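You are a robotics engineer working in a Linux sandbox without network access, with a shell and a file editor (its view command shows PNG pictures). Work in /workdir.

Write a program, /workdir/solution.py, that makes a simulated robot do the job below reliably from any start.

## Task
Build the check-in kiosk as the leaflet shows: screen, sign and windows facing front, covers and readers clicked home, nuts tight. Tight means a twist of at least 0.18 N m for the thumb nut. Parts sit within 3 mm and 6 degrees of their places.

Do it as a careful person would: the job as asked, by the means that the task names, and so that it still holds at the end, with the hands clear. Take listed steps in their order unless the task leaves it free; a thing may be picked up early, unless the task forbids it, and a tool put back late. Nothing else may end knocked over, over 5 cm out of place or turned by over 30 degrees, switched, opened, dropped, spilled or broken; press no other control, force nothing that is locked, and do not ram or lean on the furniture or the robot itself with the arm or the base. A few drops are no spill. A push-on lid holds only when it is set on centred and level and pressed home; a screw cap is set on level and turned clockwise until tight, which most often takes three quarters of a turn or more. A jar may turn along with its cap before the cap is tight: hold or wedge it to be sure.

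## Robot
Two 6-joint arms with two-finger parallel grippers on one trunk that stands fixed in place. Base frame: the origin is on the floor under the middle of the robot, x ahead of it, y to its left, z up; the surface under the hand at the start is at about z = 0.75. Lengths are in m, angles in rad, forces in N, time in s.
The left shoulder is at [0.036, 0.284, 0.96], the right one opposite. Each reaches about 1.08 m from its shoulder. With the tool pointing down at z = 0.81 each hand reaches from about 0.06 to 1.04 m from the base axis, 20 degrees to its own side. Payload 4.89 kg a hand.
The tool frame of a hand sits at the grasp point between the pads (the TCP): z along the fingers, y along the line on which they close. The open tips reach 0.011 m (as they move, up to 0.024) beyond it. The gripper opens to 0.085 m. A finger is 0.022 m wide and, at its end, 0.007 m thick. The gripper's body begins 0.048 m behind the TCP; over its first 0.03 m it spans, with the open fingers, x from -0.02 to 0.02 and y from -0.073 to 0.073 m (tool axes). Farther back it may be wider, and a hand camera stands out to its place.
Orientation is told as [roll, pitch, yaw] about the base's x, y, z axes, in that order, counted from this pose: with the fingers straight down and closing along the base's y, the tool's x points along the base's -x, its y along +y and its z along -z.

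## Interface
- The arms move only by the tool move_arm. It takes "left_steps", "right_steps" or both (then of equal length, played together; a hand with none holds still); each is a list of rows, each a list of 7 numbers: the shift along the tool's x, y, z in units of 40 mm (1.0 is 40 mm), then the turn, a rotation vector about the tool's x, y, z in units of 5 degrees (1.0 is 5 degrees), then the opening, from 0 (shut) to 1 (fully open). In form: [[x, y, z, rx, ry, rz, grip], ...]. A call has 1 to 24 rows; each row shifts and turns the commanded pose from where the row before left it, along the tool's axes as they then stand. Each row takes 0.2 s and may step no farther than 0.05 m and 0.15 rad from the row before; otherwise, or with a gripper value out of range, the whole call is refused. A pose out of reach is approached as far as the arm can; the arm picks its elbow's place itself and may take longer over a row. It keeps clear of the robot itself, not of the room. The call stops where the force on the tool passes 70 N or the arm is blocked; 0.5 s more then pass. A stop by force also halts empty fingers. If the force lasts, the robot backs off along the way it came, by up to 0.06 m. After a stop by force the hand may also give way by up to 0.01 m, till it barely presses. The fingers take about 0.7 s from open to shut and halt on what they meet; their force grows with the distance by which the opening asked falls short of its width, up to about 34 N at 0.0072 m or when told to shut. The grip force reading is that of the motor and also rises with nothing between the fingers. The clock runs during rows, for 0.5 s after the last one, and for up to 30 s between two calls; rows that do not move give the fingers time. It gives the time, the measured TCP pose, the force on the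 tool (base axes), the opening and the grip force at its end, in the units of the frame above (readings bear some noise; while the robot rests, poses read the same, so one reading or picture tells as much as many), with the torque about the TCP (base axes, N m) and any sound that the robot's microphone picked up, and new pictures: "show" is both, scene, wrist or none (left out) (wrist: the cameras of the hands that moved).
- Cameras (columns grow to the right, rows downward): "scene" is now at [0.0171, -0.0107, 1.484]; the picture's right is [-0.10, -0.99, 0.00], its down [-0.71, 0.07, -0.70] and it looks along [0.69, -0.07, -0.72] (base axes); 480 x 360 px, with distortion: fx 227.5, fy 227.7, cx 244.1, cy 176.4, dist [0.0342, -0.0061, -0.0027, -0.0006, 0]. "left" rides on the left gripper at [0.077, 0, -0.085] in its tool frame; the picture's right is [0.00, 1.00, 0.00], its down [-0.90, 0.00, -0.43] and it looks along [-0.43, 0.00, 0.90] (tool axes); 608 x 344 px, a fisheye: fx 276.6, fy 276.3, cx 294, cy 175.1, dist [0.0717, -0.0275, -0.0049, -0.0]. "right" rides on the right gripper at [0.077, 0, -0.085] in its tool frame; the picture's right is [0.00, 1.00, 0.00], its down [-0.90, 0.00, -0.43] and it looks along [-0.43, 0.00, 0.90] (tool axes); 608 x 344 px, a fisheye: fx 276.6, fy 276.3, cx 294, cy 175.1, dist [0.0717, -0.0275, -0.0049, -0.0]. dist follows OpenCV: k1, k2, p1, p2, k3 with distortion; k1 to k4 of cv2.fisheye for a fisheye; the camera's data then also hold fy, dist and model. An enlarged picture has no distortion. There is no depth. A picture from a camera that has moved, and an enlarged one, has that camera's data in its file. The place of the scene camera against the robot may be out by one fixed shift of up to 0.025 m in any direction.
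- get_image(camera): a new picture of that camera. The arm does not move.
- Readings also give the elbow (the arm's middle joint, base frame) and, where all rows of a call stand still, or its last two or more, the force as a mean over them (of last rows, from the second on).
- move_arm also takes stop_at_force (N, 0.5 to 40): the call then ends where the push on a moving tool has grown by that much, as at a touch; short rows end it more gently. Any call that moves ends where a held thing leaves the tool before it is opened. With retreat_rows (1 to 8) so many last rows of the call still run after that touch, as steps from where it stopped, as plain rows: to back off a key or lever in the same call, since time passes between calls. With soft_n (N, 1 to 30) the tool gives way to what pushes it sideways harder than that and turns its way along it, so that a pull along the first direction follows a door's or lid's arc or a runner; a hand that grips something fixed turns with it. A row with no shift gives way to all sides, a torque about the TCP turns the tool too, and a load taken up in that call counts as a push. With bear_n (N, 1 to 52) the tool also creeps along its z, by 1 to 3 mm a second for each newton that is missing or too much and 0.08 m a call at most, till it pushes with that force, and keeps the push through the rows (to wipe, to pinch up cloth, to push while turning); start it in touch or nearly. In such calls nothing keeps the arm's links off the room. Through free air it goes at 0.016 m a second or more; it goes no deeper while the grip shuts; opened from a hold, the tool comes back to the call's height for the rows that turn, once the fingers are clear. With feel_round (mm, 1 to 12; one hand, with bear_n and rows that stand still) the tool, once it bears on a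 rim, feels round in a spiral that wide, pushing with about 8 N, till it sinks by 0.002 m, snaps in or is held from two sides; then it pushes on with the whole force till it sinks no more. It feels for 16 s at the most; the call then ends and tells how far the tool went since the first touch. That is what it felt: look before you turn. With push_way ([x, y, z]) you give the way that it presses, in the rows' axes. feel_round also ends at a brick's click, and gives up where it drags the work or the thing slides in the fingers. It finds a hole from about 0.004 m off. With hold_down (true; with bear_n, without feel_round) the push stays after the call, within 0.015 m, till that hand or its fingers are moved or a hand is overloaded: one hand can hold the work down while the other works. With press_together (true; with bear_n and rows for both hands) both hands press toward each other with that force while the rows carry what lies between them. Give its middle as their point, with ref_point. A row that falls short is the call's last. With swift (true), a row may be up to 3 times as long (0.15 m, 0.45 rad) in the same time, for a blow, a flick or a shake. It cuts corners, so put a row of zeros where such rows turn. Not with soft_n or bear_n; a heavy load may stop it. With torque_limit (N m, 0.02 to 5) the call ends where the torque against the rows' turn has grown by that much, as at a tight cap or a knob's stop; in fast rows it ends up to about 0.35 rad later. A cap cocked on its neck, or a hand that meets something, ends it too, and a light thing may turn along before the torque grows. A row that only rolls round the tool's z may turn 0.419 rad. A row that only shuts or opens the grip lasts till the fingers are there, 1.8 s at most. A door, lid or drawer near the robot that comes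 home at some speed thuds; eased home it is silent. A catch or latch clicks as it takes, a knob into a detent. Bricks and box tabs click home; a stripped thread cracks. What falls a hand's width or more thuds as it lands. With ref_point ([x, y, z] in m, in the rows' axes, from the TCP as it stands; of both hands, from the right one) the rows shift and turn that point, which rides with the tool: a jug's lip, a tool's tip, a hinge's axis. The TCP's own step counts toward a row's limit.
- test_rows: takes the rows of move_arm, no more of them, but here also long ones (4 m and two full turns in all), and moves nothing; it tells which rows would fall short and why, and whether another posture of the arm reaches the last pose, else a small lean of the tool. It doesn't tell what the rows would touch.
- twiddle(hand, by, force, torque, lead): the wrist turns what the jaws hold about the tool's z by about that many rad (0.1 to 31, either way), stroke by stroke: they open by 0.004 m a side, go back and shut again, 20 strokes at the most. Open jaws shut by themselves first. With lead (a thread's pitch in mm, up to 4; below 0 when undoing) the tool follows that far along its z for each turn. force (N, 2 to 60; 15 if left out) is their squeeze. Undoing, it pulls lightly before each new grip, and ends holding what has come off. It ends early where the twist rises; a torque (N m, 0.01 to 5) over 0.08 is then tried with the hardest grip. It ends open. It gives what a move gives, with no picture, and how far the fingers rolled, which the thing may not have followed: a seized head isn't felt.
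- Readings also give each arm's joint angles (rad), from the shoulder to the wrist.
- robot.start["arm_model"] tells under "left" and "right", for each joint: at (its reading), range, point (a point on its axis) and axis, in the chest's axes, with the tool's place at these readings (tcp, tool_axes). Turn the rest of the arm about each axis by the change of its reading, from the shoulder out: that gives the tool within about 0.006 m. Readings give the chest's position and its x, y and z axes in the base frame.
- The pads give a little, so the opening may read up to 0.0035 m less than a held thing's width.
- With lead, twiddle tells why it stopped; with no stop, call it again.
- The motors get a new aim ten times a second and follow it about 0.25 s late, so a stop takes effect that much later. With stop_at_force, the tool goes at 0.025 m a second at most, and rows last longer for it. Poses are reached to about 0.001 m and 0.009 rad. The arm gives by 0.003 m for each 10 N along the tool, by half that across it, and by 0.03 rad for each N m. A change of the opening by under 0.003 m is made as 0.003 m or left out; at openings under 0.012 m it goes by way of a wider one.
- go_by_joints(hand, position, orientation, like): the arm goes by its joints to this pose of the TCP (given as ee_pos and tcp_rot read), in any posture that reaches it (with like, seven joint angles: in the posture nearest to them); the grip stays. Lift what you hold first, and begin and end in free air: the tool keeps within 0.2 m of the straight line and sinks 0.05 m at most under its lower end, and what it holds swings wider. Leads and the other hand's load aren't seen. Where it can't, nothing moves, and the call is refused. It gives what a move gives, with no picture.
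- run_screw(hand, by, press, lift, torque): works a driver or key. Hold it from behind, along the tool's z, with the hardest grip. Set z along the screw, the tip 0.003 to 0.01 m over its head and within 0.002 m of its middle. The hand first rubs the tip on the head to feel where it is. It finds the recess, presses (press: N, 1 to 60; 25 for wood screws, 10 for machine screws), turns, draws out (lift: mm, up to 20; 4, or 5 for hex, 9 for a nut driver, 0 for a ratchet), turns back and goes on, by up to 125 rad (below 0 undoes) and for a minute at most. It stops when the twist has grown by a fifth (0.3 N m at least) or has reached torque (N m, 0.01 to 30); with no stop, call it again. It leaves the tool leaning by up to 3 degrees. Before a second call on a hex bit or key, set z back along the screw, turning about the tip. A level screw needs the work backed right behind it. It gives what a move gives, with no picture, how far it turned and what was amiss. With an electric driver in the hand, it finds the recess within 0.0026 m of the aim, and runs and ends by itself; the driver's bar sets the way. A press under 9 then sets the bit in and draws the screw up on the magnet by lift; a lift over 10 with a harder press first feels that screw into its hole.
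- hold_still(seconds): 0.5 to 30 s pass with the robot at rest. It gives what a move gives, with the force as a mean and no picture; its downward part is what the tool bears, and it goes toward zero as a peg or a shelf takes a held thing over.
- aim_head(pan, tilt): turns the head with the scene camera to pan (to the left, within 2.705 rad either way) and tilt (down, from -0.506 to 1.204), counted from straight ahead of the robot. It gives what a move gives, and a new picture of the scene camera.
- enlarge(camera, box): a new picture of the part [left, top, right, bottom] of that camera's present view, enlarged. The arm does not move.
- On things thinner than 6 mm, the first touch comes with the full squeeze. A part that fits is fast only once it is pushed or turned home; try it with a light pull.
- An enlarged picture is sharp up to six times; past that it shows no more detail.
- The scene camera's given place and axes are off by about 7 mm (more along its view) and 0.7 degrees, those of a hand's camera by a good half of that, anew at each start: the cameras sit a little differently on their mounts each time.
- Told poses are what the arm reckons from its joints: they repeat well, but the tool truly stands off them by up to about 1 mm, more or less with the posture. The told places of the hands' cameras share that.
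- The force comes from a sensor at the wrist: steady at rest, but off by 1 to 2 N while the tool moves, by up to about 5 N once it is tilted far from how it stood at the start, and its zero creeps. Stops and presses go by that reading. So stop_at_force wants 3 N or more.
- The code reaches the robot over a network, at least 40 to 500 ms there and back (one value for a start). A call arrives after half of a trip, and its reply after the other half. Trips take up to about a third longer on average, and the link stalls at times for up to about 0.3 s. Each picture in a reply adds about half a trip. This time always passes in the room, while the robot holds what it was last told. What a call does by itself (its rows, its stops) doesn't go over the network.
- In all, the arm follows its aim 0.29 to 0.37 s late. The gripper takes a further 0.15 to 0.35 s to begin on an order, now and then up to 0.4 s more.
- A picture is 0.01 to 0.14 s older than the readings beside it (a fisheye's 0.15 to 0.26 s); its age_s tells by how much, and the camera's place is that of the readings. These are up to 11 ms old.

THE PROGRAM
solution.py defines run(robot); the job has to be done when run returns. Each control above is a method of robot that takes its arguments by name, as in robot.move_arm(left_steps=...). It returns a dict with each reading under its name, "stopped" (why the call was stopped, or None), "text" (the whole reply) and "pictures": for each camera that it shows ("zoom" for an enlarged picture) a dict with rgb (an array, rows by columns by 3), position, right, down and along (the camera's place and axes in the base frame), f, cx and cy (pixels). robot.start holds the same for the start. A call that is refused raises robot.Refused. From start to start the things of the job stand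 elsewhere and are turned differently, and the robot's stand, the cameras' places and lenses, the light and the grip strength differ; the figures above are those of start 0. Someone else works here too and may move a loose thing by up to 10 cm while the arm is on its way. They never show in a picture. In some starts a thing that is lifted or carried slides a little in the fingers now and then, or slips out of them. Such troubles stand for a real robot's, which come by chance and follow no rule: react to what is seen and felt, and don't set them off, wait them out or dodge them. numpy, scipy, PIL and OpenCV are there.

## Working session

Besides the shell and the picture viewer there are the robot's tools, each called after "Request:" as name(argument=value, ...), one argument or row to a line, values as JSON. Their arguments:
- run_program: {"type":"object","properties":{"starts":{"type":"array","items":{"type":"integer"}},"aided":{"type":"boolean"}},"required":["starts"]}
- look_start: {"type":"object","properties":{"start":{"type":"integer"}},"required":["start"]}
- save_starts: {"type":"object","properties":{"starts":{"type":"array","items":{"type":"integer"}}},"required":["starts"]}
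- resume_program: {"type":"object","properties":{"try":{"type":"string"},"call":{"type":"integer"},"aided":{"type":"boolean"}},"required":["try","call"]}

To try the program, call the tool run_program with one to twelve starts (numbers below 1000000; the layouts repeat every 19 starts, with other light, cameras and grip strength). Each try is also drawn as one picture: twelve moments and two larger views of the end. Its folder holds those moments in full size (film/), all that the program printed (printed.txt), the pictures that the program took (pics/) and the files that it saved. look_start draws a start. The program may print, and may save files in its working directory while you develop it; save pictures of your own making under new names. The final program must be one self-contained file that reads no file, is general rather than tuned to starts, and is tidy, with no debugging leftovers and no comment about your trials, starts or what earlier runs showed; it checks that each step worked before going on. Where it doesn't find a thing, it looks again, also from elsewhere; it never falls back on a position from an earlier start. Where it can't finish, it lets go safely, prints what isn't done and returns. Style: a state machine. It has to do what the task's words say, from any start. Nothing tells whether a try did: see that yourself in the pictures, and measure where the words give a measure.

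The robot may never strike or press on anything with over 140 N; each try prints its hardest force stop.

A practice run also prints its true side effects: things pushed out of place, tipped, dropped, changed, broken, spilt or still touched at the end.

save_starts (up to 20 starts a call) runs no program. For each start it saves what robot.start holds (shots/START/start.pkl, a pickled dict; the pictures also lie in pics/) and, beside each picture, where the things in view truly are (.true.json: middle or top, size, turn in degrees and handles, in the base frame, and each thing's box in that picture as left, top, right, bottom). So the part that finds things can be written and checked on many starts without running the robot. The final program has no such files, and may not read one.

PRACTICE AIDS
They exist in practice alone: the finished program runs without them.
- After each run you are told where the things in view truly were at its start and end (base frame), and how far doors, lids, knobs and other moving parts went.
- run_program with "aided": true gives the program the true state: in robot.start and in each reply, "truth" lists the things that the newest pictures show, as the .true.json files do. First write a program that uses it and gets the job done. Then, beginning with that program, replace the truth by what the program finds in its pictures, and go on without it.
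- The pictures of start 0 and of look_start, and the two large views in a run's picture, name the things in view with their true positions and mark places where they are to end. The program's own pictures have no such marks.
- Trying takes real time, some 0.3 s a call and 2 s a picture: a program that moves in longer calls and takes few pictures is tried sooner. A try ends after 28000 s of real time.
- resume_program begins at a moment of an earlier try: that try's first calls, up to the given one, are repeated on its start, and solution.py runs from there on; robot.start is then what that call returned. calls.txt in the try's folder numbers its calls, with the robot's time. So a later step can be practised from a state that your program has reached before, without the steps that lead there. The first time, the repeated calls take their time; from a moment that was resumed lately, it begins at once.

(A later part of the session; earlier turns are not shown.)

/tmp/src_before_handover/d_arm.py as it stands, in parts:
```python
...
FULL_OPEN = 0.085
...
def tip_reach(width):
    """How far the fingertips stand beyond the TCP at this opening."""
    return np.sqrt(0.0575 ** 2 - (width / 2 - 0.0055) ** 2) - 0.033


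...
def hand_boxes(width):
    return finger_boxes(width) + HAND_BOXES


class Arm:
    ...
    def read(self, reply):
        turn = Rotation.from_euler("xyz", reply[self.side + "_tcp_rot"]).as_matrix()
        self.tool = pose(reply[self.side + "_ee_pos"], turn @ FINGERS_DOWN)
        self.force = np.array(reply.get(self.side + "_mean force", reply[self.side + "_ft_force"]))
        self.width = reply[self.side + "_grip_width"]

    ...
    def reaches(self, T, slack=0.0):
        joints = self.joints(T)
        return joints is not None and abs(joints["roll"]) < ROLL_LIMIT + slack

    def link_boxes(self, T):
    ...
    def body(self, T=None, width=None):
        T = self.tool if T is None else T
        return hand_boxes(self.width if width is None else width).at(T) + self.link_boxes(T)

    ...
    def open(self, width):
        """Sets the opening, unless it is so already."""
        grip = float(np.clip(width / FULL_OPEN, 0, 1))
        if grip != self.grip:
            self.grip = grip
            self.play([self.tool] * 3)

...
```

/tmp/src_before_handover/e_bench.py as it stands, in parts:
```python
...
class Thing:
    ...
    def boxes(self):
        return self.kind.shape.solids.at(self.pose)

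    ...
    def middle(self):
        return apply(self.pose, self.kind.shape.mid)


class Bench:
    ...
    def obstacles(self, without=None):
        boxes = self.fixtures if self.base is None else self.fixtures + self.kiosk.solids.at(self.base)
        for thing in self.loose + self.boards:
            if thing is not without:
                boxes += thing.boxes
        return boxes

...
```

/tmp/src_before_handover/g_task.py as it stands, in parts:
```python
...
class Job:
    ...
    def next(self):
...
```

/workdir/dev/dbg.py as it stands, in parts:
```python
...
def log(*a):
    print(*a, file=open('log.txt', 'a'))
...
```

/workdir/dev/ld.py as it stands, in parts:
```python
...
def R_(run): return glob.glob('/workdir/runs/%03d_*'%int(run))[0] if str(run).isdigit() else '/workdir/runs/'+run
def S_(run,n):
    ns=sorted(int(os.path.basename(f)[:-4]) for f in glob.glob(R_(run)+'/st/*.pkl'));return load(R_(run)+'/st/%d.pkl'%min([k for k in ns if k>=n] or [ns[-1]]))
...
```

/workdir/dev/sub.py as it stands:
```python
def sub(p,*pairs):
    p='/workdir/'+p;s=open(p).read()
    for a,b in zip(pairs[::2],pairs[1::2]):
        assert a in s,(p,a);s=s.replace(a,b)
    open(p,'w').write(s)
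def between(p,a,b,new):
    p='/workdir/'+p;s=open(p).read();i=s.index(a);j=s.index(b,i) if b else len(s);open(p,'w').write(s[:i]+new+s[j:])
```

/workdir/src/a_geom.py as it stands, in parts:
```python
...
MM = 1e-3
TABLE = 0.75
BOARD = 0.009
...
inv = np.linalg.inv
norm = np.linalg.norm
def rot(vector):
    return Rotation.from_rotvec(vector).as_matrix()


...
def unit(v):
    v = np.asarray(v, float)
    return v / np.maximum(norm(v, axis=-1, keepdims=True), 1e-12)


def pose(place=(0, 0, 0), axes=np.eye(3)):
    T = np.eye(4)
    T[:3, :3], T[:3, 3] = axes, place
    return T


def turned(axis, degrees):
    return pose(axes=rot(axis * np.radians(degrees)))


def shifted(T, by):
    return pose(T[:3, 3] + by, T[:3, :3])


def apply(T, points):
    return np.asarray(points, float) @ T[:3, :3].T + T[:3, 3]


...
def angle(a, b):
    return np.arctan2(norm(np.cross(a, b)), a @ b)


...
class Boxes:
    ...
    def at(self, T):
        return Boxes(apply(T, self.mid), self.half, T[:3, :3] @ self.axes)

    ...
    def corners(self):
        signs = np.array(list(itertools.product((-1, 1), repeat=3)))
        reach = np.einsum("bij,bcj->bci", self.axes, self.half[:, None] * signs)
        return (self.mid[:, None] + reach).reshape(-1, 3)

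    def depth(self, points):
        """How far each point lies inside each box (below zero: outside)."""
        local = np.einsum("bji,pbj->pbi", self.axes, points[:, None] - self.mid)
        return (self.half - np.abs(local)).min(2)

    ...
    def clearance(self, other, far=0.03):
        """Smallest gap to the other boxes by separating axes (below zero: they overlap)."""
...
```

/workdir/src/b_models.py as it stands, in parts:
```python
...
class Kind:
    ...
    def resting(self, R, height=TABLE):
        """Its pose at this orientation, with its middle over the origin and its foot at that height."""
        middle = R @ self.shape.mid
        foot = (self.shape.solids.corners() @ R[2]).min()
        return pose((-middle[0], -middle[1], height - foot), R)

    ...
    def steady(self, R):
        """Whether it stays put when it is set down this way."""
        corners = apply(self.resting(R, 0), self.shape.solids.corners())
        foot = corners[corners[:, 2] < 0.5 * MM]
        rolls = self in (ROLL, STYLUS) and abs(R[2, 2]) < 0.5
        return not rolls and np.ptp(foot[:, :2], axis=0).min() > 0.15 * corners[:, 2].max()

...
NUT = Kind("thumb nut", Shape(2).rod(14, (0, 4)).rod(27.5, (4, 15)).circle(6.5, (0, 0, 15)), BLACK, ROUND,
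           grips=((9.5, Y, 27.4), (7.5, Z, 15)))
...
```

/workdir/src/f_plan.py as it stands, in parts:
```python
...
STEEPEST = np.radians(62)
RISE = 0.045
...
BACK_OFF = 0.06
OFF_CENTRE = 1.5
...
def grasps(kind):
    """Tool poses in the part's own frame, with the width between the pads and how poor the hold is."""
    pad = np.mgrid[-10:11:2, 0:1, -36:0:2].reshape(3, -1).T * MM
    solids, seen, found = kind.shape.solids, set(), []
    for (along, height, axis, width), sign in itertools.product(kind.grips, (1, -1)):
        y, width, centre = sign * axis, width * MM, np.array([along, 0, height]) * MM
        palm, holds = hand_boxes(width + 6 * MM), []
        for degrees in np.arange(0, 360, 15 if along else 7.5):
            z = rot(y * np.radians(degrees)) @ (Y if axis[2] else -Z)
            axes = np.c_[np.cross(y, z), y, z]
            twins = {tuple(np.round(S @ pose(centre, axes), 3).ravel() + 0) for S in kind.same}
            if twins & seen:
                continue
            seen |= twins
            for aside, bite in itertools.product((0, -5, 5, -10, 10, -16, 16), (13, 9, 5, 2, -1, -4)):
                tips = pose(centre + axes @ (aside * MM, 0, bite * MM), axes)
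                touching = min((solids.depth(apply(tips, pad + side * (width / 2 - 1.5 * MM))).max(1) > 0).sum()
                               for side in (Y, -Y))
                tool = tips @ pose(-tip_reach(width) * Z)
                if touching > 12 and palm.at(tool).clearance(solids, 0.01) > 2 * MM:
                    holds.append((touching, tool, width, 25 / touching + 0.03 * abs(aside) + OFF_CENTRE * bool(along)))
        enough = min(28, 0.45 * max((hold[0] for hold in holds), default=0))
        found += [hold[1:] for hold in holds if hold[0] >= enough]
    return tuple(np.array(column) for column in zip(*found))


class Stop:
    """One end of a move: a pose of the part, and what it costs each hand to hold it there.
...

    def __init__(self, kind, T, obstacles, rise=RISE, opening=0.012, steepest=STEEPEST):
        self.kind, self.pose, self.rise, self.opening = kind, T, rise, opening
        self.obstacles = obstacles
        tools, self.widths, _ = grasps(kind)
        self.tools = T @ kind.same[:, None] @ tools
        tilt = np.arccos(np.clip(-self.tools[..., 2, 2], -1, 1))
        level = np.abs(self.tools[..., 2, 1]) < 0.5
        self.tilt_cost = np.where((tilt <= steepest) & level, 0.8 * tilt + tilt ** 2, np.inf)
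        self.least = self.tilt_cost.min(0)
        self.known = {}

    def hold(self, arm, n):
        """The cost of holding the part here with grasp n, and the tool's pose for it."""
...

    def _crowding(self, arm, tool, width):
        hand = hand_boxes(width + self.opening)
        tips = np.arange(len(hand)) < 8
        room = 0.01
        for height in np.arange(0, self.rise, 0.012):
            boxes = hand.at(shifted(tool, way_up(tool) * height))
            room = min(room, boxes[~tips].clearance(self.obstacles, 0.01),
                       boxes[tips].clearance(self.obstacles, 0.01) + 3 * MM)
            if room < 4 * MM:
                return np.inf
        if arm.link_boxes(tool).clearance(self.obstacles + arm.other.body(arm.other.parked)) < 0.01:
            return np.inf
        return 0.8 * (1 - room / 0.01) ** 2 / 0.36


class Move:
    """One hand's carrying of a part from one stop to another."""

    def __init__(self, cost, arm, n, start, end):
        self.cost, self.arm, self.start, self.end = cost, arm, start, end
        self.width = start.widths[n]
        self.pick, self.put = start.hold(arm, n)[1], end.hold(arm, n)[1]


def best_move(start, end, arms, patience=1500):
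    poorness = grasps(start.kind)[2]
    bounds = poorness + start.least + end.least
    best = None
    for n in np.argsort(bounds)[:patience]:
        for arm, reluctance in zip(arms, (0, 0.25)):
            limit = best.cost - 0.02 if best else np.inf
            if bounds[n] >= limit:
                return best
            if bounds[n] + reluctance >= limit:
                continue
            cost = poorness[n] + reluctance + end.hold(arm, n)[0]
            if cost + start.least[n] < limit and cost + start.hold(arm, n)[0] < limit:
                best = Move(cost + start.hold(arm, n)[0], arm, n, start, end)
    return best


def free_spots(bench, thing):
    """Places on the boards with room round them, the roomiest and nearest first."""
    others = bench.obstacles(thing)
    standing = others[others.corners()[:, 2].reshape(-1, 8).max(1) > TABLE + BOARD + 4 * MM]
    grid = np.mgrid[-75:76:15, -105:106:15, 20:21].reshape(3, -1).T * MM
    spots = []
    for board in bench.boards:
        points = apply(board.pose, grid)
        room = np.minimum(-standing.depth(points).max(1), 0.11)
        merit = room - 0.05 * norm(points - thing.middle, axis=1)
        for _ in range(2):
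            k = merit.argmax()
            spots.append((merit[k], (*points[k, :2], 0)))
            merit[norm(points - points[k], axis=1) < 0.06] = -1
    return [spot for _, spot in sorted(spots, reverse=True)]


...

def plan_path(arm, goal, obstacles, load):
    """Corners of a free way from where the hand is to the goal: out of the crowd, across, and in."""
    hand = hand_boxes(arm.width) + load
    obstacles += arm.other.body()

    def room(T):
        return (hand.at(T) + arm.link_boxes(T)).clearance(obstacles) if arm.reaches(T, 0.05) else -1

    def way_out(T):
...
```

```bash
cd /workdir; cat > /tmp/e2.py <<'EOF'
exec(open('/workdir/dev/sub.py').read())
sub('src/f_plan.py',
'''    def __init__(self, kind, T, obstacles, rise=RISE, opening=0.012, steepest=STEEPEST):
''','''    def __init__(self, kind, T, obstacles, rise=RISE, opening=0.012, steepest=STEEPEST, poorest=np.inf):
''',
'        tools, self.widths, _ = grasps(kind)\n','        tools, self.widths, self.poorness = grasps(kind)\n',
'''        self.tilt_cost = np.where((tilt <= steepest) & level, 0.8 * tilt + tilt ** 2, np.inf)
''','''        usable = (tilt <= steepest) & level & (self.poorness < poorest)
        self.tilt_cost = np.where(usable, 0.8 * tilt + tilt ** 2, np.inf)
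''',
'''    def _crowding(''','''    def choices(self, arm):
        """The best hold of each sort, as its cost, its grasp and the tool's pose in the part's frame."""
        tries, best = collections.Counter(), {}
        for n in np.argsort(self.poorness + self.least)[:np.isfinite(self.least).sum()]:
            tool = grasps(self.kind)[0][n]
            sort = (*np.round(2 * tool[:3, 1:3].ravel()), round(tool[0, 3] / 0.025))
            tries[sort] += 1
            if sort not in best and tries[sort] < 25:
                cost, tool = self.hold(arm, n)
                if tool is not None:
                    best[sort] = cost + self.poorness[n], n, inv(self.pose) @ tool
        return list(best.values())

    def _crowding(''',
'''    """One hand's carrying of a part from one stop to another."""

    def __init__(self, cost, arm, n, start, end):
        self.cost, self.arm, self.start, self.end = cost, arm, start, end
''','''    """One hand's carrying of a part from one stop to another; in a sequel the other hand takes it on."""

    def __init__(self, cost, arm, n, start, end, sequel=None):
        self.cost, self.arm, self.n, self.start, self.end, self.sequel = cost, arm, n, start, end, sequel
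''',
'''    poorness = grasps(start.kind)[2]
    bounds''','''    poorness = start.poorness
    bounds''')
between('src/f_plan.py','def free_spots','def plan_path','''def backed_off(tool, by=BACK_OFF):
    return tool @ pose(-by * Z)


def share(shape, tools, widths):
    """Whether two hands can hold a part together like this, and each let go of it and draw back."""
    if not 0.8 < angle(tools[0][:3, 2], tools[1][:3, 2]) < 2.7:
        return False
    for (own, width), (other, its_width) in itertools.permutations(zip(tools, widths)):
        hand, holding = hand_boxes(width + 0.016), hand_boxes(its_width).at(other)
        for by in np.linspace(0, BACK_OFF, 5):
            leaving = hand.at(backed_off(own, by))
            if leaving.clearance(holding, 0.01) < 7 * MM or leaving.clearance(shape.solids, 0.01) < 3 * MM:
                return False
    return True


def meeting(shape, arms, tools, obstacles):
    """The cost and the part's pose where two hands that share it like this come together most easily."""
    down, across = unit(tools[0][:3, 2] + tools[1][:3, 2]), unit(tools[0][:3, 2] - tools[1][:3, 2])
    inward = Y * arms[0].mirror[1]
    level = np.c_[np.cross(-Z, inward), inward, -Z] @ np.c_[np.cross(down, across), across, down].T
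    options = []
    for x, y, z, yaw, lean, tip in itertools.product((0.53, 0.65), (0, -0.2, 0.2), (0.93, 1.03), (0, -0.6, 0.6),
                                                     (0, -0.4), (0, -0.35, 0.35)):
        axes = rot(Z * yaw) @ rot(Y * lean) @ rot(X * tip) @ level
        cost = (abs(yaw) + abs(lean) + abs(tip)) / 3 + abs(y) + z - 0.93
        options.append((cost, pose((x, y, z) - axes @ shape.mid, axes)))
    for cost, T in sorted(options, key=lambda option: option[0]):
        ends = [(arm, T @ tool) for arm, tool in zip(arms, tools)]
        if all(arm.reaches(at, -0.2) and arm.reaches(backed_off(at), -0.2) for arm, at in ends):
            bodies = [arm.body(at, FULL_OPEN) for arm, at in ends]
            room = [(bodies[0] + bodies[1] + shape.solids.at(T)).clearance(obstacles, 0.05)]
            room += [arm.link_boxes(at).clearance(body, 0.05) for (arm, at), body in zip(ends, bodies[::-1])]
            if min(room) > 0.04:
                return cost, T
    return np.inf, None


def best_handover(start, end, arms):
    """Two moves that meet in the air, where one hand takes the part from the other."""
    kind, pairs, best = start.kind, [], None
    for giver, reluctance in zip(arms, (0, 0.25)):
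        for (cost, n, give), (more, m, take) in itertools.product(start.choices(giver), end.choices(giver.other)):
            pairs += [(cost + 2 * more + reluctance, giver, n, m, (give, S @ take)) for S in kind.same]
    for cost, giver, n, m, tools in sorted(pairs, key=lambda pair: pair[0]):
        if best and cost > best.cost - 0.2:
            break
        if share(kind.shape, tools, start.widths[[n, m]]):
            more, T = meeting(kind.shape, (giver, giver.other), tools, start.obstacles)
            if cost + more < (best.cost if best else np.inf):
                air = Stop(kind, T, start.obstacles, rise=0)
                air.known = {(giver, n): (0, T @ tools[0]), (giver.other, m): (0, T @ tools[1])}
                best = Move(cost + more, giver, n, start, air, Move(0, giver.other, m, air, end))
    return best


def free_spots(bench, thing):
    """Places on the boards with room round them, the roomiest and nearest first."""
    others = bench.obstacles(thing)
    standing = others[others.corners()[:, 2].reshape(-1, 8).max(1) > TABLE + BOARD + 4 * MM]
    grid = np.mgrid[-75:76:15, -105:106:15, 20:21].reshape(3, -1).T * MM
    spots = []
    for board in bench.boards:
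        points = apply(board.pose, grid)
        room = np.minimum(-standing.depth(points).max(1), 0.11)
        merit = room - 0.05 * norm(points - thing.middle, axis=1)
        for _ in range(2):
            k = merit.argmax()
            spots.append((merit[k], (*points[k, :2], 0)))
            merit[norm(points - points[k], axis=1) < 0.06] = -1
    return [spot for _, spot in sorted(spots, reverse=True)]


def layovers(bench, thing, rests):
    """For each free spot, the stops at which the part rests there on one of these sides."""
    kind, others = thing.kind, bench.obstacles(thing)
    for spot in free_spots(bench, thing):
        poses = [shifted(turned(Z, yaw) @ kind.resting(R, TABLE + BOARD), spot)
                 for R in rests for yaw in range(0, 360, 45)]
        yield [Stop(kind, T, others) for T in poses
               if kind.shape.solids.at(shifted(T, 0.01 * Z)).clearance(others) > 0.008]


def plan_move(bench, thing, place, arms):
    """The next move toward its place: straight there, or to where it can be gripped anew."""
    kind, others = thing.kind, bench.obstacles(thing)
    goal = Stop(kind, bench.base @ place.pose, others, place.depth + 0.025, 0.007,
                0.02 if kind is NUT else STEEPEST, OFF_CENTRE)
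    half_in = norm((thing.middle - apply(goal.pose, kind.shape.mid))[:2]) < 0.01
    start = Stop(kind, thing.pose, others, max(RISE, goal.rise * half_in), 0.007 if half_in else 0.012)
    direct = best_move(start, goal, arms)
    if direct:
        return direct, True
    for stops in layovers(bench, thing, [R for R in kind.rests() if kind.steady(R)]):
        firsts = [move for stop in stops if (move := best_move(start, stop, arms, 150))]
        lasts = {stop: move for stop in stops if (move := best_move(stop, goal, arms, 150))}
        routes = [(move.cost + lasts[move.end].cost, move) for move in firsts if move.end in lasts]
        if not routes:
            routes = [(move.cost + between.cost + last.cost, move) for move in firsts for last in lasts.values()
                      if (between := best_move(move.end, last.start, arms, 30))]
        if routes:
            return min(routes, key=lambda route: route[0])[1], False
    return best_handover(start, goal, arms), False


def plan_aside(bench, thing, move):
    """A move with the same hold that takes the part back, or if it came through the air, to a free spot."""
    stops = [move.start] if move.start.rise else itertools.chain(*layovers(bench, thing, [np.eye(3)]))
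    stop = next((stop for stop in stops if stop.hold(move.arm, move.n)[1] is not None), move.end)
    return Move(0, move.arm, move.n, move.start, stop)


''')
EOF
python /tmp/e2.py; cat > dev/t5.py <<'EOF'
# plan from random fallen poses
exec(open('/workdir/dev/ld.py').read())
rng=np.random.default_rng(int(sys.argv[1]));names=sys.argv[2].split(',');N=int(sys.argv[3])
for name in names:
  for it in range(N):
    run=rng.choice(['022_start11','022_start4','022_start6','022_start9','020_start2','021_start15'])
    n=[int(l.split()[0]) for l in open(R_(run)+'/log.txt') if '==== '+name+' t' in l]
    if not n: continue
    job,st=S_(run,n[0]+1);b=job.bench;thing=job.thing;k=thing.kind
    for a in job.arms: a.tool=a.parked
    rests=[R for R in k.rests() if k.steady(R) or k.round]
    while True:
        i=rng.integers(len(rests));p=np.r_[b.base[:2,3]*rng.random()+0,0]*0
        s=rng.random();p[:2]=b.base[:2,3]*s+thing.middle[:2]*(1-s)+rng.normal(0,.05,2)
        R=rot(Z*rng.uniform(0,7))@rests[i]
        ok=False
        for h in (0,BOARD,.014):
            T=shifted(k.resting(R,TABLE+h),p)
            if k.shape.solids.at(T).clearance(b.obstacles(thing))>-.0008: ok=True;break
        if ok: break
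    thing.pose=T;t=time.time();arms=sorted(job.arms,key=lambda a:norm(a.shoulder-thing.middle))
    m,final=plan_move(b,thing,job.place,arms)
    s='%s %s up %s at %s room %.0f: %.1fs '%(run,name,rests[i][2].round(),thing.middle.round(2),1e3*k.shape.solids.at(shifted(T,.01*Z)).clearance(b.obstacles(thing)[b.obstacles(thing).corners()[:,2].reshape(-1,8).max(1)>T[2,3]+.012]),time.time()-t)
    tl=lambda T:np.degrees(angle(T[:3,2],-Z))
    if m is None: s+='NONE'
    else:
        s+='%s cost %.1f w %d tilt %d %d %s'%(m.arm.side,m.cost,m.width*1e3,tl(m.pick),tl(m.put),'direct' if final else 'hand' if m.sequel else 'lay up %s'%m.end.pose[2,:3].round())
        if m.sequel: s+=' at %s give %s take %s w %d tilt %d %d'%(m.end.pose[:3,3].round(2),(apply(inv(m.end.pose)@m.put,.02*Z)*1e3).round(),(apply(inv(m.end.pose)@m.sequel.pick,.02*Z)*1e3).round(),m.sequel.width*1e3,tl(m.sequel.pick),tl(m.sequel.put))
    print(s,flush=True)
EOF
OMP_NUM_THREADS=1 timeout 550 python dev/t5.py 0 "sign,rail,sill,ballast cover" 5
```

```text
021_start15 sign up [-0. -1.  0.] at [0.75 0.12 0.76] room 0: 5.6s NONE
022_start11 sign up [-0. -1.  0.] at [0.66 0.04 0.75] room 6: 2.5s NONE
022_start9 sign up [-0. -1.  0.] at [ 0.75 -0.02  0.77] room 13: 3.6s NONE
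022_start9 sign up [0. 1. 0.] at [0.65 0.16 0.76] room 30: 3.6s NONE
021_start15 sign up [0. 1. 0.] at [0.74 0.1  0.76] room 10: 3.6s NONE
022_start11 rail up [ 0.  0. -1.] at [0.65 0.12 0.77] room 30: 5.6s left cost 3.7 w 24 tilt 15 75 hand at [ 0.53 -0.19  0.93] give [71. -0. 11.] take [-2.  0. -3.] w 24 tilt 74 14
020_start2 rail up [0. 1. 0.] at [0.64 0.3  0.77] room 19: 2.6s left cost 2.9 w 12 tilt 0 45 hand at [0.53 0.01 1.02] give [-72.  -5.   6.] take [-0.  0. -3.] w 24 tilt 45 0
020_start2 rail up [0. 0. 1.] at [0.71 0.1  0.77] room 6: 0.1s left cost 0.6 w 24 tilt 0 0 direct
022_start6 rail up [0. 1. 0.] at [0.5  0.13 0.77] room 22: 2.7s left cost 3.0 w 12 tilt 0 45 hand at [0.53 0.01 1.02] give [72. -5.  6.] take [-0. -0. -3.] w 24 tilt 45 0
020_start2 rail up [0. 1. 0.] at [0.57 0.08 0.77] room 30: 2.2s left cost 2.7 w 12 tilt 0 45 hand at [0.53 0.01 0.92] give [-72.  -9.   6.] take [-0.  0. -3.] w 24 tilt 45 0
022_start4 sill up [0. 0. 1.] at [0.69 0.16 0.76] room 2: 10.1s NONE
022_start4 sill up [0. 0. 1.] at [0.6  0.35 0.77] room 19: 0.3s left cost 1.4 w 20 tilt 7 7 direct
020_start2 sill up [0. 1. 0.] at [0.67 0.14 0.77] room 30: 1.5s left cost 4.6 w 16 tilt 0 45 hand at [0.53 0.01 0.92] give [-50.  -9.   8.] take [ 5. -0.  7.] w 20 tilt 45 7
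020_start2 sill up [0. 0. 1.] at [0.69 0.11 0.76] room 17: 0.3s left cost 1.8 w 20 tilt 7 7 direct
022_start4 sill up [0. 1. 0.] at [0.69 0.19 0.77] room 30: 5.0s left cost 4.8 w 16 tilt 0 44 hand at [ 0.53 -0.01  0.94] give [50. -5.  8.] take [-5.  0.  9.] w 20 tilt 45 7
020_start2 ballast cover up [0. 1. 0.] at [0.52 0.26 0.78] room 30: 2.3s left cost 2.1 w 36 tilt 0 24 hand at [0.53 0.02 0.92] give [-65. -10.  18.] take [0. 0. 7.] w 45 tilt 65 0
022_start6 ballast cover up [0. 0. 1.] at [0.4  0.17 0.78] room 30: 0.0s left cost 0.2 w 45 tilt 0 0 direct
021_start15 ballast cover up [ 0.  0. -1.] at [0.63 0.13 0.78] room 30: 0.8s left cost 3.6 w 45 tilt 30 74 hand at [0.54 0.01 0.93] give [-79.  -0.  26.] take [ 0. -0.  7.] w 45 tilt 75 0
020_start2 ballast cover up [ 0.  0. -1.] at [0.53 0.16 0.78] room 30: 1.0s left cost 3.4 w 45 tilt 30 74 hand at [0.54 0.01 0.93] give [-79.  -0.  26.] take [ 0. -0.  7.] w 45 tilt 75 0
022_start6 ballast cover up [0. 0. 1.] at [0.39 0.15 0.78] room 2: 0.0s left cost 0.2 w 45 tilt 0 0 direct
```

```bash
cd /workdir; cat > /tmp/t.py <<'EOF'
exec(open('/workdir/dev/ld.py').read())
run='022_start9'
n=[int(l.split()[0]) for l in open(R_(run)+'/log.txt') if '==== sign t' in l]
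job,st=S_(run,n[0]+1);b=job.bench;thing=job.thing;k=thing.kind
for a in job.arms: a.tool=a.parked
thing.pose=shifted(k.resting(k.rests()[1],TABLE),(.45,.3,0));others=b.obstacles(thing);print(thing.boxes.clearance(others))
thing.pose=shifted(k.resting(k.rests()[1],TABLE),(.4,.0,0));others=b.obstacles(thing);print(thing.boxes.clearance(others))
start=Stop(k,thing.pose,others);goal=Stop(k,b.base@job.place.pose,others,.035,.007,STEEPEST,OFF_CENTRE)
for a in job.arms:
    for s in (start,goal):
        c=s.choices(a);print(a.side,len(c))
        for cost,n,T in c[:14]: print('  %.2f'%cost,(apply(T,.02*Z)*1e3).round(),T[:3,2].round(2),T[:3,0].round(2))
EOF
OMP_NUM_THREADS=1 python /tmp/t.py
```

```text
-5.551115123125783e-17
-5.551115123125783e-17
right 0
right 30
  0.26 [ 0. -0. 22.] [ 0. -0. -1.] [-1.  0.  0.]
  0.21 [ 0. -0. 22.] [ 0. -0. -1.] [ 1. -0. -0.]
  0.48 [-2. -0. 23.] [-0.26  0.   -0.97] [ 0.97  0.   -0.26]
  0.52 [-2. -0. 23.] [-0.26  0.   -0.97] [-0.97 -0.    0.26]
  0.47 [ 2. -0. 23.] [ 0.26  0.   -0.97] [ 0.97 -0.    0.26]
  0.53 [ 2. -0. 23.] [ 0.26  0.   -0.97] [-0.97  0.   -0.26]
  0.73 [16. -0. 22.] [ 0. -0. -1.] [-1.  0.  0.]
  0.74 [-16.  -0.  22.] [ 0. -0. -1.] [-1.  0.  0.]
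  0.69 [16. -0. 22.] [ 0. -0. -1.] [ 1. -0. -0.]
  0.68 [-16.  -0.  22.] [ 0. -0. -1.] [ 1. -0. -0.]
  1.00 [ 7.  0. 20.] [-0.26  0.   -0.97] [-0.97 -0.    0.26]
  0.97 [ 7.  0. 20.] [-0.26  0.   -0.97] [ 0.97  0.   -0.26]
  1.02 [-7. -0. 20.] [ 0.26  0.   -0.97] [-0.97  0.   -0.26]
  0.96 [-7. -0. 20.] [ 0.26  0.   -0.97] [ 0.97 -0.    0.26]
left 0
left 18
  0.52 [ 1. -0. 23.] [ 0.13 -0.   -0.99] [-0.99  0.   -0.13]
  0.56 [ 1. -0. 23.] [ 0.13 -0.   -0.99] [ 0.99 -0.    0.13]
  0.58 [ 2. -0. 23.] [ 0.26  0.   -0.97] [ 0.97 -0.    0.26]
  0.54 [ 2. -0. 23.] [ 0.26  0.   -0.97] [-0.97  0.   -0.26]
  0.97 [-16.  -0.  22.] [ 0. -0. -1.] [-1.  0.  0.]
  1.01 [-16.  -0.  22.] [ 0. -0. -1.] [ 1. -0. -0.]
  0.99 [-7. -0. 20.] [ 0.26  0.   -0.97] [-0.97  0.   -0.26]
  1.03 [-7. -0. 20.] [ 0.26  0.   -0.97] [ 0.97 -0.    0.26]
  1.07 [17. -0. 25.] [ 0.13 -0.   -0.99] [-0.99  0.   -0.13]
  1.12 [17. -0. 25.] [ 0.13 -0.   -0.99] [ 0.99 -0.    0.13]
  1.54 [ 6. -0. 25.] [ 0.71  0.   -0.71] [ 0.71 -0.    0.71]
  1.51 [ 6. -0. 25.] [ 0.71  0.   -0.71] [-0.71  0.   -0.71]
  1.48 [ 0.  0. 31.] [ 0.71  0.   -0.71] [ 0.71 -0.    0.71]
  1.46 [ 0.  0. 31.] [ 0.71  0.   -0.71] [-0.71  0.   -0.71]
```

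```bash
cd /workdir; cat > /tmp/e3.py <<'EOF'
exec(open('/workdir/dev/sub.py').read())
sub('src/f_plan.py','        tries, best = collections.Counter(), {}\n','        best = {}\n','            tries[sort] += 1\n','',' and tries[sort] < 25','')
EOF
python /tmp/e3.py; OMP_NUM_THREADS=1 timeout 550 python dev/t5.py 0 "sign" 12
```

```text
021_start15 sign up [-0. -1.  0.] at [0.75 0.12 0.76] room 0: 6.2s NONE
022_start11 sign up [-0. -1.  0.] at [0.66 0.04 0.75] room 6: 3.2s NONE
022_start9 sign up [-0. -1.  0.] at [ 0.75 -0.02  0.77] room 13: 4.1s NONE
022_start9 sign up [0. 1. 0.] at [0.65 0.16 0.76] room 30: 4.2s NONE
021_start15 sign up [0. 1. 0.] at [0.74 0.1  0.76] room 10: 4.5s NONE
022_start11 sign up [-0. -1.  0.] at [0.65 0.24 0.76] room 30: 3.0s NONE
021_start15 sign up [-0. -1.  0.] at [0.91 0.05 0.77] room 6: 3.8s NONE
021_start15 sign up [-0. -1.  0.] at [ 0.8  -0.09  0.77] room 6: 4.4s NONE
022_start4 sign up [0. 1. 0.] at [0.71 0.19 0.76] room 7: 4.4s NONE
022_start9 sign up [0. 1. 0.] at [ 0.69 -0.13  0.77] room 1: 4.6s NONE
022_start9 sign up [0. 1. 0.] at [0.68 0.03 0.77] room 3: 4.6s NONE
022_start4 sign up [-0. -1.  0.] at [0.69 0.21 0.76] room 5: 4.4s NONE
```

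```bash
cd /workdir; cat > /tmp/t.py <<'EOF'
exec(open('/workdir/dev/ld.py').read())
run='022_start9'
n=[int(l.split()[0]) for l in open(R_(run)+'/log.txt') if '==== sign t' in l]
job,st=S_(run,n[0]+1);b=job.bench;thing=job.thing;k=thing.kind
for a in job.arms: a.tool=a.parked
thing.pose=shifted(k.resting(k.rests()[1],TABLE),(.4,.0,0));others=b.obstacles(thing);print(thing.boxes.clearance(others))
start=Stop(k,thing.pose,others)
tools,w,p=grasps(k)
for n in np.argsort(p+start.least)[:60]:
    T=tools[n];print('%.2f'%p[n],w[n],(apply(T,tip_reach(w[n])*Z)*1e3).round(),T[:3,2].round(2),start.hold(job.arms[0],n)[0])
EOF
OMP_NUM_THREADS=1 python /tmp/t.py | head -40
```

```text
-5.551115123125783e-17
0.71 0.046 [  0. -13.  23.] [ 0. -1.  0.] inf
0.71 0.046 [ -0. -13.  23.] [-0. -1.  0.] inf
0.81 0.046 [-0. -9. 23.] [-0. -1.  0.] inf
0.81 0.046 [ 0. -9. 23.] [ 0. -1.  0.] inf
0.74 0.046 [-1. -9. 23.] [-0.13 -0.99  0.  ] inf
0.74 0.046 [-1. -5. 23.] [-0.13 -0.99  0.  ] inf
0.74 0.046 [ 1. -9. 23.] [ 0.13 -0.99  0.  ] inf
0.74 0.046 [ 1. -5. 23.] [ 0.13 -0.99  0.  ] inf
0.74 0.046 [ 1. -9. 23.] [ 0.13 -0.99  0.  ] inf
0.74 0.046 [-1. -5. 23.] [-0.13 -0.99  0.  ] inf
0.74 0.046 [  2. -13.  23.] [ 0.13 -0.99  0.  ] inf
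0.74 0.046 [ 1. -5. 23.] [ 0.13 -0.99  0.  ] inf
0.74 0.046 [-1. -9. 23.] [-0.13 -0.99  0.  ] inf
0.74 0.046 [ -2. -13.  23.] [-0.13 -0.99  0.  ] inf
0.74 0.046 [  2. -13.  23.] [ 0.13 -0.99  0.  ] inf
0.74 0.046 [ -2. -13.  23.] [-0.13 -0.99  0.  ] inf
0.86 0.046 [ 0. -5. 23.] [ 0. -1.  0.] inf
0.86 0.046 [-0. -5. 23.] [-0. -1.  0.] inf
0.86 0.046 [ -5. -13.  23.] [-0. -1.  0.] inf
0.86 0.046 [  5. -13.  23.] [ 0. -1.  0.] inf
0.86 0.046 [  5. -13.  23.] [-0. -1.  0.] inf
0.86 0.046 [ -5. -13.  23.] [ 0. -1.  0.] inf
0.93 0.046 [-5. -5. 23.] [-0. -1.  0.] inf
0.93 0.046 [ 5. -5. 23.] [ 0. -1.  0.] inf
0.93 0.046 [-5. -5. 23.] [ 0. -1.  0.] inf
0.93 0.046 [ 5. -5. 23.] [-0. -1.  0.] inf
0.96 0.046 [-5. -9. 23.] [-0. -1.  0.] inf
0.96 0.046 [-5. -9. 23.] [ 0. -1.  0.] inf
0.96 0.046 [ 5. -9. 23.] [ 0. -1.  0.] inf
0.96 0.046 [ 5. -9. 23.] [-0. -1.  0.] inf
0.89 0.046 [  7. -12.  23.] [ 0.13 -0.99  0.  ] inf
0.89 0.046 [ -3. -14.  23.] [ 0.13 -0.99  0.  ] inf
0.89 0.046 [-6. -8. 23.] [-0.13 -0.99  0.  ] inf
0.89 0.046 [ -7. -12.  23.] [-0.13 -0.99  0.  ] inf
0.89 0.046 [ 4. -6. 23.] [-0.13 -0.99  0.  ] inf
0.89 0.046 [  4. -10.  23.] [-0.13 -0.99  0.  ] inf
0.89 0.046 [  3. -14.  23.] [-0.13 -0.99  0.  ] inf
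0.89 0.046 [ 4. -6. 23.] [-0.13 -0.99  0.  ] inf
0.89 0.046 [-6. -8. 23.] [-0.13 -0.99  0.  ] inf
```

```bash
cd /workdir; cat >> /tmp/t.py <<'EOF'
print('---')
for n in np.argsort(p+start.least):
    T=tools[n];q=apply(T,tip_reach(w[n])*Z)*1e3
    if abs(q[1])<2.5 and np.isfinite(start.least[n]) and T[1,2]<-.99:
        tool=start.tools[0,n];h=hand_boxes(w[n]+.012).at(tool)
        print('%.2f'%p[n],w[n],q.round(),T[:3,2].round(2),start.hold(job.arms[0],n)[0],job.arms[0].reaches(tool),[round(h[[i]].clearance(others)*1e3,1) for i in range(len(h))])
EOF
OMP_NUM_THREADS=1 python /tmp/t.py | sed -n '/---/,$p' | head -12 | cut -c1-250
```

```text
---
```

```bash
cd /workdir; sed -i 's/min(28, 0.45 \*/min(28, 0.35 */' src/f_plan.py; OMP_NUM_THREADS=1 timeout 550 python dev/t5.py 0 "sign" 12
```

```text
021_start15 sign up [-0. -1.  0.] at [0.75 0.12 0.76] room 0: 7.7s NONE
022_start11 sign up [-0. -1.  0.] at [0.66 0.04 0.75] room 6: 4.4s NONE
022_start9 sign up [-0. -1.  0.] at [ 0.75 -0.02  0.77] room 13: 5.9s NONE
022_start9 sign up [0. 1. 0.] at [0.65 0.16 0.76] room 30: 5.7s NONE
021_start15 sign up [0. 1. 0.] at [0.74 0.1  0.76] room 10: 5.9s NONE
022_start11 sign up [-0. -1.  0.] at [0.65 0.24 0.76] room 30: 4.1s NONE
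021_start15 sign up [-0. -1.  0.] at [0.91 0.05 0.77] room 6: 5.3s NONE
021_start15 sign up [-0. -1.  0.] at [ 0.8  -0.09  0.77] room 6: 6.0s NONE
022_start4 sign up [0. 1. 0.] at [0.71 0.19 0.76] room 7: 6.0s NONE
022_start9 sign up [0. 1. 0.] at [ 0.69 -0.13  0.77] room 1: 6.1s NONE
022_start9 sign up [0. 1. 0.] at [0.68 0.03 0.77] room 3: 5.8s NONE
022_start4 sign up [-0. -1.  0.] at [0.69 0.21 0.76] room 5: 5.9s NONE
```

```bash
cd /workdir; cat >> /tmp/t.py <<'EOF'
print('===')
goal=Stop(k,b.base@job.place.pose,others,.035,.007,STEEPEST,OFF_CENTRE)
c=start.choices(job.arms[0]);d=goal.choices(job.arms[1])
for cost,n,T in c:
    print('  %.2f'%cost,(apply(T,tip_reach(w[n])*Z)*1e3).round(),T[:3,2].round(2),T[:3,0].round(2),sum(share(k.shape,(T,U),w[[n,m]]) for _,m,U in d))
EOF
OMP_NUM_THREADS=1 python /tmp/t.py | sed -n '/---/,$p' | head -70 | cut -c1-250
```

```text
---
1.14 0.046 [ 0. -2. 23.] [ 0. -1.  0.] 0.31345167995605944 True [np.float64(3.3), np.float64(14.3), 30.0, 30.0, np.float64(3.3), np.float64(14.3), 30.0, 30.0, 30.0, 30.0, 30.0, 30.0]
1.14 0.046 [-0. -2. 23.] [-0. -1.  0.] 0.43042530973858795 True [np.float64(3.3), np.float64(14.3), 30.0, 30.0, np.float64(3.3), np.float64(14.3), 30.0, 30.0, 30.0, 30.0, 30.0, 30.0]
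1.14 0.046 [ 0. -2. 23.] [ 0.13 -0.99  0.  ] 0.7191673393324602 True [np.float64(1.9), np.float64(12.8), 30.0, 30.0, np.float64(1.9), np.float64(12.8), 30.0, 30.0, 30.0, 30.0, 30.0, 30.0]
1.14 0.046 [ 0. -2. 23.] [ 0.13 -0.99  0.  ] 0.8315315078331933 True [np.float64(1.9), np.float64(12.8), 30.0, 30.0, np.float64(1.9), np.float64(12.8), 30.0, 30.0, 30.0, 30.0, 30.0, 30.0]
1.14 0.046 [-0. -2. 23.] [-0.13 -0.99  0.  ] 0.8393310961481124 True [np.float64(1.9), np.float64(12.8), 30.0, 30.0, np.float64(1.9), np.float64(12.8), 30.0, 30.0, 30.0, 30.0, 30.0, 30.0]
1.14 0.046 [-0. -2. 23.] [-0.13 -0.99  0.  ] 0.7171809388444743 True [np.float64(1.9), np.float64(12.8), 30.0, 30.0, np.float64(1.9), np.float64(12.8), 30.0, 30.0, 30.0, 30.0, 30.0, 30.0]
1.29 0.046 [ 5. -2. 23.] [-0. -1.  0.] 0.43099272946702527 True [np.float64(3.3), np.float64(14.3), 30.0, 30.0, np.float64(3.3), np.float64(14.3), 30.0, 30.0, 30.0, 30.0, 30.0, 30.0]
1.29 0.046 [-5. -2. 23.] [-0. -1.  0.] 0.42985127988473293 True [np.float64(3.3), np.float64(14.3), 30.0, 30.0, np.float64(3.3), np.float64(14.3), 30.0, 30.0, 30.0, 30.0, 30.0, 30.0]
1.29 0.046 [-5. -2. 23.] [ 0. -1.  0.] 0.3135993519826252 True [np.float64(3.3), np.float64(14.3), 30.0, 30.0, np.float64(3.3), np.float64(14.3), 30.0, 30.0, 30.0, 30.0, 30.0, 30.0]
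1.29 0.046 [ 5. -2. 23.] [ 0. -1.  0.] 0.3133073330654438 True [np.float64(3.3), np.float64(14.3), 30.0, 30.0, np.float64(3.3), np.float64(14.3), 30.0, 30.0, 30.0, 30.0, 30.0, 30.0]
1.44 0.046 [10. -2. 23.] [ 0. -1.  0.] 0.3131662299427506 True [np.float64(3.3), np.float64(14.3), 30.0, 30.0, np.float64(3.3), np.float64(14.3), 30.0, 30.0, 30.0, 30.0, 30.0, 30.0]
1.44 0.046 [-10.  -2.  23.] [-0. -1.  0.] 0.4292705847963392 True [np.float64(3.3), np.float64(14.3), 30.0, 30.0, np.float64(3.3), np.float64(14.3), 30.0, 30.0, 30.0, 30.0, 30.0, 30.0]
1.44 0.046 [-10.  -2.  23.] [ 0. -1.  0.] 0.31375043230833044 True [np.float64(3.3), np.float64(14.3), 30.0, 30.0, np.float64(3.3), np.float64(14.3), 30.0, 30.0, 30.0, 30.0, 30.0, 30.0]
1.44 0.046 [10. -2. 23.] [-0. -1.  0.] 0.43155359577035873 True [np.float64(3.3), np.float64(14.3), 30.0, 30.0, np.float64(3.3), np.float64(14.3), 30.0, 30.0, 30.0, 30.0, 30.0, 30.0]
1.62 0.046 [16. -2. 23.] [ 0. -1.  0.] 0.31300107604007815 True [np.float64(3.3), np.float64(14.3), 30.0, 30.0, np.float64(3.3), np.float64(14.3), 30.0, 30.0, 30.0, 30.0, 30.0, 30.0]
1.62 0.046 [16. -2. 23.] [-0. -1.  0.] 0.4322180667852671 True [np.float64(3.3), np.float64(14.3), 30.0, 30.0, np.float64(3.3), np.float64(14.3), 30.0, 30.0, 30.0, 30.0, 30.0, 30.0]
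1.62 0.046 [-16.  -2.  23.] [-0. -1.  0.] 0.42856487756362827 True [np.float64(3.3), np.float64(14.3), 30.0, 30.0, np.float64(3.3), np.float64(14.3), 30.0, 30.0, 30.0, 30.0, 30.0, 30.0]
1.62 0.046 [-16.  -2.  23.] [ 0. -1.  0.] 0.313936347413999 True [np.float64(3.3), np.float64(14.3), 30.0, 30.0, np.float64(3.3), np.float64(14.3), 30.0, 30.0, 30.0, 30.0, 30.0, 30.0]
2.64 0.046 [-32.  -2.  23.] [-0. -1.  0.] 0.42663503308992035 True [np.float64(3.3), np.float64(14.3), 30.0, 30.0, np.float64(3.3), np.float64(14.3), 30.0, 30.0, 30.0, 30.0, 30.0, 30.0]
2.64 0.046 [-32.  -2.  23.] [ 0. -1.  0.] 0.31445786869283476 True [np.float64(3.3), np.float64(14.3), 30.0, 30.0, np.float64(3.3), np.float64(14.3), 30.0, 30.0, 30.0, 30.0, 30.0, 30.0]
2.64 0.046 [32. -2. 23.] [ 0. -1.  0.] 0.31258193318339406 True [np.float64(3.3), np.float64(14.3), 30.0, 30.0, np.float64(3.3), np.float64(14.3), 30.0, 30.0, 30.0, 30.0, 30.0, 30.0]
2.64 0.046 [32. -2. 23.] [-0. -1.  0.] 0.4339450537023086 True [np.float64(3.3), np.float64(14.3), 30.0, 30.0, np.float64(3.3), np.float64(14.3), 30.0, 30.0, 30.0, 30.0, 30.0, 30.0]
2.79 0.046 [37. -2. 23.] [-0. -1.  0.] 0.4344715670878161 True [np.float64(3.3), np.float64(14.3), 30.0, 30.0, np.float64(3.3), np.float64(14.3), 30.0, 30.0, 30.0, 30.0, 30.0, 30.0]
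2.79 0.046 [27. -2. 23.] [ 0. -1.  0.] 0.312709685466015 True [np.float64(3.3), np.float64(14.3), 30.0, 30.0, np.float64(3.3), np.float64(14.3), 30.0, 30.0, 30.0, 30.0, 30.0, 30.0]
2.79 0.046 [-27.  -2.  23.] [ 0. -1.  0.] 0.3142907580937293 True [np.float64(3.3), np.float64(14.3), 30.0, 30.0, np.float64(3.3), np.float64(14.3), 30.0, 30.0, 30.0, 30.0, 30.0, 30.0]
2.79 0.046 [-37.  -2.  23.] [ 0. -1.  0.] 0.31462886789136874 True [np.float64(3.3), np.float64(14.3), 30.0, 30.0, np.float64(3.3), np.float64(14.3), 30.0, 30.0, 30.0, 30.0, 30.0, 30.0]
2.79 0.046 [-27.  -2.  23.] [-0. -1.  0.] 0.42724566255268626 True [np.float64(3.3), np.float64(14.3), 30.0, 30.0, np.float64(3.3), np.float64(14.3), 30.0, 30.0, 30.0, 30.0, 30.0, 30.0]
2.79 0.046 [-37.  -2.  23.] [-0. -1.  0.] 0.42601747479895014 True [np.float64(3.3), np.float64(14.3), 30.0, 30.0, np.float64(3.3), np.float64(14.3), 30.0, 30.0, 30.0, 30.0, 30.0, 30.0]
2.79 0.046 [37. -2. 23.] [ 0. -1.  0.] 0.31245701573279744 True [np.float64(3.3), np.float64(14.3), 30.0, 30.0, np.float64(3.3), np.float64(14.3), 30.0, 30.0, 30.0, 30.0, 30.0, 30.0]
2.79 0.046 [27. -2. 23.] [-0. -1.  0.] 0.4334123148978495 True [np.float64(3.3), np.float64(14.3), 30.0, 30.0, np.float64(3.3), np.float64(14.3), 30.0, 30.0, 30.0, 30.0, 30.0, 30.0]
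2.94 0.046 [-22.  -2.  23.] [ 0. -1.  0.] 0.31412744317728936 True [np.float64(3.3), np.float64(14.3), 30.0, 30.0, np.float64(3.3), np.float64(14.3), 30.0, 30.0, 30.0, 30.0, 30.0, 30.0]
2.94 0.046 [22. -2. 23.] [ 0. -1.  0.] 0.31284034449894704 True [np.float64(3.3), np.float64(14.3), 30.0, 30.0, np.float64(3.3), np.float64(14.3), 30.0, 30.0, 30.0, 30.0, 30.0, 30.0]
2.94 0.046 [-22.  -2.  23.] [-0. -1.  0.] 0.42784940702934454 True [np.float64(3.3), np.float64(14.3), 30.0, 30.0, np.float64(3.3), np.float64(14.3), 30.0, 30.0, 30.0, 30.0, 30.0, 30.0]
2.94 0.046 [22. -2. 23.] [-0. -1.  0.] 0.432873287643496 True [np.float64(3.3), np.float64(14.3), 30.0, 30.0, np.float64(3.3), np.float64(14.3), 30.0, 30.0, 30.0, 30.0, 30.0, 30.0]
3.12 0.046 [16. -2. 23.] [-0. -1.  0.] 0.4322180667852488 True [np.float64(3.3), np.float64(14.3), 30.0, 30.0, np.float64(3.3), np.float64(14.3), 30.0, 30.0, 30.0, 30.0, 30.0, 30.0]
3.12 0.046 [16. -2. 23.] [ 0. -1.  0.] 0.3130010760400964 True [np.float64(3.3), np.float64(14.3), 30.0, 30.0, np.float64(3.3), np.float64(14.3), 30.0, 30.0, 30.0, 30.0, 30.0, 30.0]
3.12 0.046 [-16.  -2.  23.] [-0. -1.  0.] 0.42856487756364653 True [np.float64(3.3), np.float64(14.3), 30.0, 30.0, np.float64(3.3), np.float64(14.3), 30.0, 30.0, 30.0, 30.0, 30.0, 30.0]
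3.12 0.046 [-16.  -2.  23.] [ 0. -1.  0.] 0.31393634741398074 True [np.float64(3.3), np.float64(14.3), 30.0, 30.0, np.float64(3.3), np.float64(14.3), 30.0, 30.0, 30.0, 30.0, 30.0, 30.0]
===
  1.45 [ 0. -2. 23.] [ 0. -1.  0.] [-1. -0.  0.] 0
  1.57 [-0. -2. 23.] [-0. -1.  0.] [ 1. -0.  0.] 0
  1.93 [16. -2. 23.] [ 0. -1.  0.] [-1. -0.  0.] 0
  2.05 [16. -2. 23.] [-0. -1.  0.] [ 1. -0.  0.] 0
  2.04 [-16.  -2.  23.] [-0. -1.  0.] [ 1. -0.  0.] 0
  1.93 [-16.  -2.  23.] [ 0. -1.  0.] [-1. -0.  0.] 0
```

```bash
cd /workdir; sed -i 's|round(tool\[0, 3\] / 0.025)|round(tool[0, 3] / 0.012)|' src/f_plan.py; OMP_NUM_THREADS=1 python /tmp/t.py | sed -n '/===/,$p' | head -70 | cut -c1-250; OMP_NUM_THREADS=1 timeout 500 python dev/t5.py 0 "sign" 12
```

```text
===
  1.45 [ 0. -2. 23.] [ 0. -1.  0.] [-1. -0.  0.] 4
  1.57 [-0. -2. 23.] [-0. -1.  0.] [ 1. -0.  0.] 4
  2.10 [-5. -3. 23.] [ 0.13 -0.99  0.  ] [0.99 0.13 0.  ] 0
  1.99 [ 5. -3. 23.] [-0.13 -0.99  0.  ] [-0.99  0.13  0.  ] 6
  1.99 [-5. -3. 23.] [ 0.13 -0.99  0.  ] [-0.99 -0.13  0.  ] 0
  2.11 [ 5. -3. 23.] [-0.13 -0.99  0.  ] [ 0.99 -0.13  0.  ] 6
  3.06 [-32.  -2.  23.] [-0. -1.  0.] [ 1. -0.  0.] 0
  2.95 [-32.  -2.  23.] [ 0. -1.  0.] [-1. -0.  0.] 0
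  2.95 [32. -2. 23.] [ 0. -1.  0.] [-1. -0.  0.] 20
  3.07 [32. -2. 23.] [-0. -1.  0.] [ 1. -0.  0.] 20
  3.10 [27. -2. 23.] [ 0. -1.  0.] [-1. -0.  0.] 18
  3.10 [-27.  -2.  23.] [ 0. -1.  0.] [-1. -0.  0.] 0
  3.21 [-27.  -2.  23.] [-0. -1.  0.] [ 1. -0.  0.] 0
  3.22 [27. -2. 23.] [-0. -1.  0.] [ 1. -0.  0.] 18
021_start15 sign up [-0. -1.  0.] at [0.75 0.12 0.76] room 0: 8.0s left cost 4.8 w 46 tilt 0 24 hand at [0.53 0.02 0.92] give [-32.   0.  23.] take [16.  0. 28.] w 6 tilt 65 7
022_start11 sign up [-0. -1.  0.] at [0.66 0.04 0.75] room 6: 4.6s left cost 4.8 w 46 tilt 0 45 hand at [0.54 0.01 0.91] give [32.  0. 23.] take [-16.  -0.  28.] w 6 tilt 44 7
022_start9 sign up [-0. -1.  0.] at [ 0.75 -0.02  0.77] room 13: 6.3s NONE
022_start9 sign up [0. 1. 0.] at [0.65 0.16 0.76] room 30: 6.0s left cost 4.8 w 46 tilt 0 45 hand at [0.54 0.02 0.91] give [32. -0. 23.] take [-16.   0.  28.] w 6 tilt 45 7
021_start15 sign up [0. 1. 0.] at [0.74 0.1  0.76] room 10: 6.1s left cost 4.9 w 46 tilt 0 45 hand at [0.54 0.01 0.91] give [-32.  -0.  23.] take [16.  0. 28.] w 6 tilt 44 7
022_start11 sign up [-0. -1.  0.] at [0.65 0.24 0.76] room 30: 4.3s left cost 4.8 w 46 tilt 0 45 hand at [0.54 0.02 0.91] give [-32.   0.  23.] take [16. -0. 28.] w 6 tilt 45 7
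021_start15 sign up [-0. -1.  0.] at [0.91 0.05 0.77] room 6: 5.3s NONE
021_start15 sign up [-0. -1.  0.] at [ 0.8  -0.09  0.77] room 6: 6.0s NONE
022_start4 sign up [0. 1. 0.] at [0.71 0.19 0.76] room 7: 6.0s left cost 4.7 w 46 tilt 0 24 hand at [0.53 0.02 0.92] give [32. -0. 23.] take [-16.   0.  28.] w 6 tilt 65 7
022_start9 sign up [0. 1. 0.] at [ 0.69 -0.13  0.77] room 1: 6.2s NONE
022_start9 sign up [0. 1. 0.] at [0.68 0.03 0.77] room 3: 6.3s left cost 5.0 w 46 tilt 0 45 hand at [0.54 0.02 0.91] give [32. -0. 23.] take [-16.   0.  28.] w 6 tilt 45 7
022_start4 sign up [-0. -1.  0.] at [0.69 0.21 0.76] room 5: 6.1s left cost 4.8 w 46 tilt 0 45 hand at [0.54 0.02 0.91] give [-32.   0.  23.] take [16. -0. 28.] w 6 tilt 45 7
```

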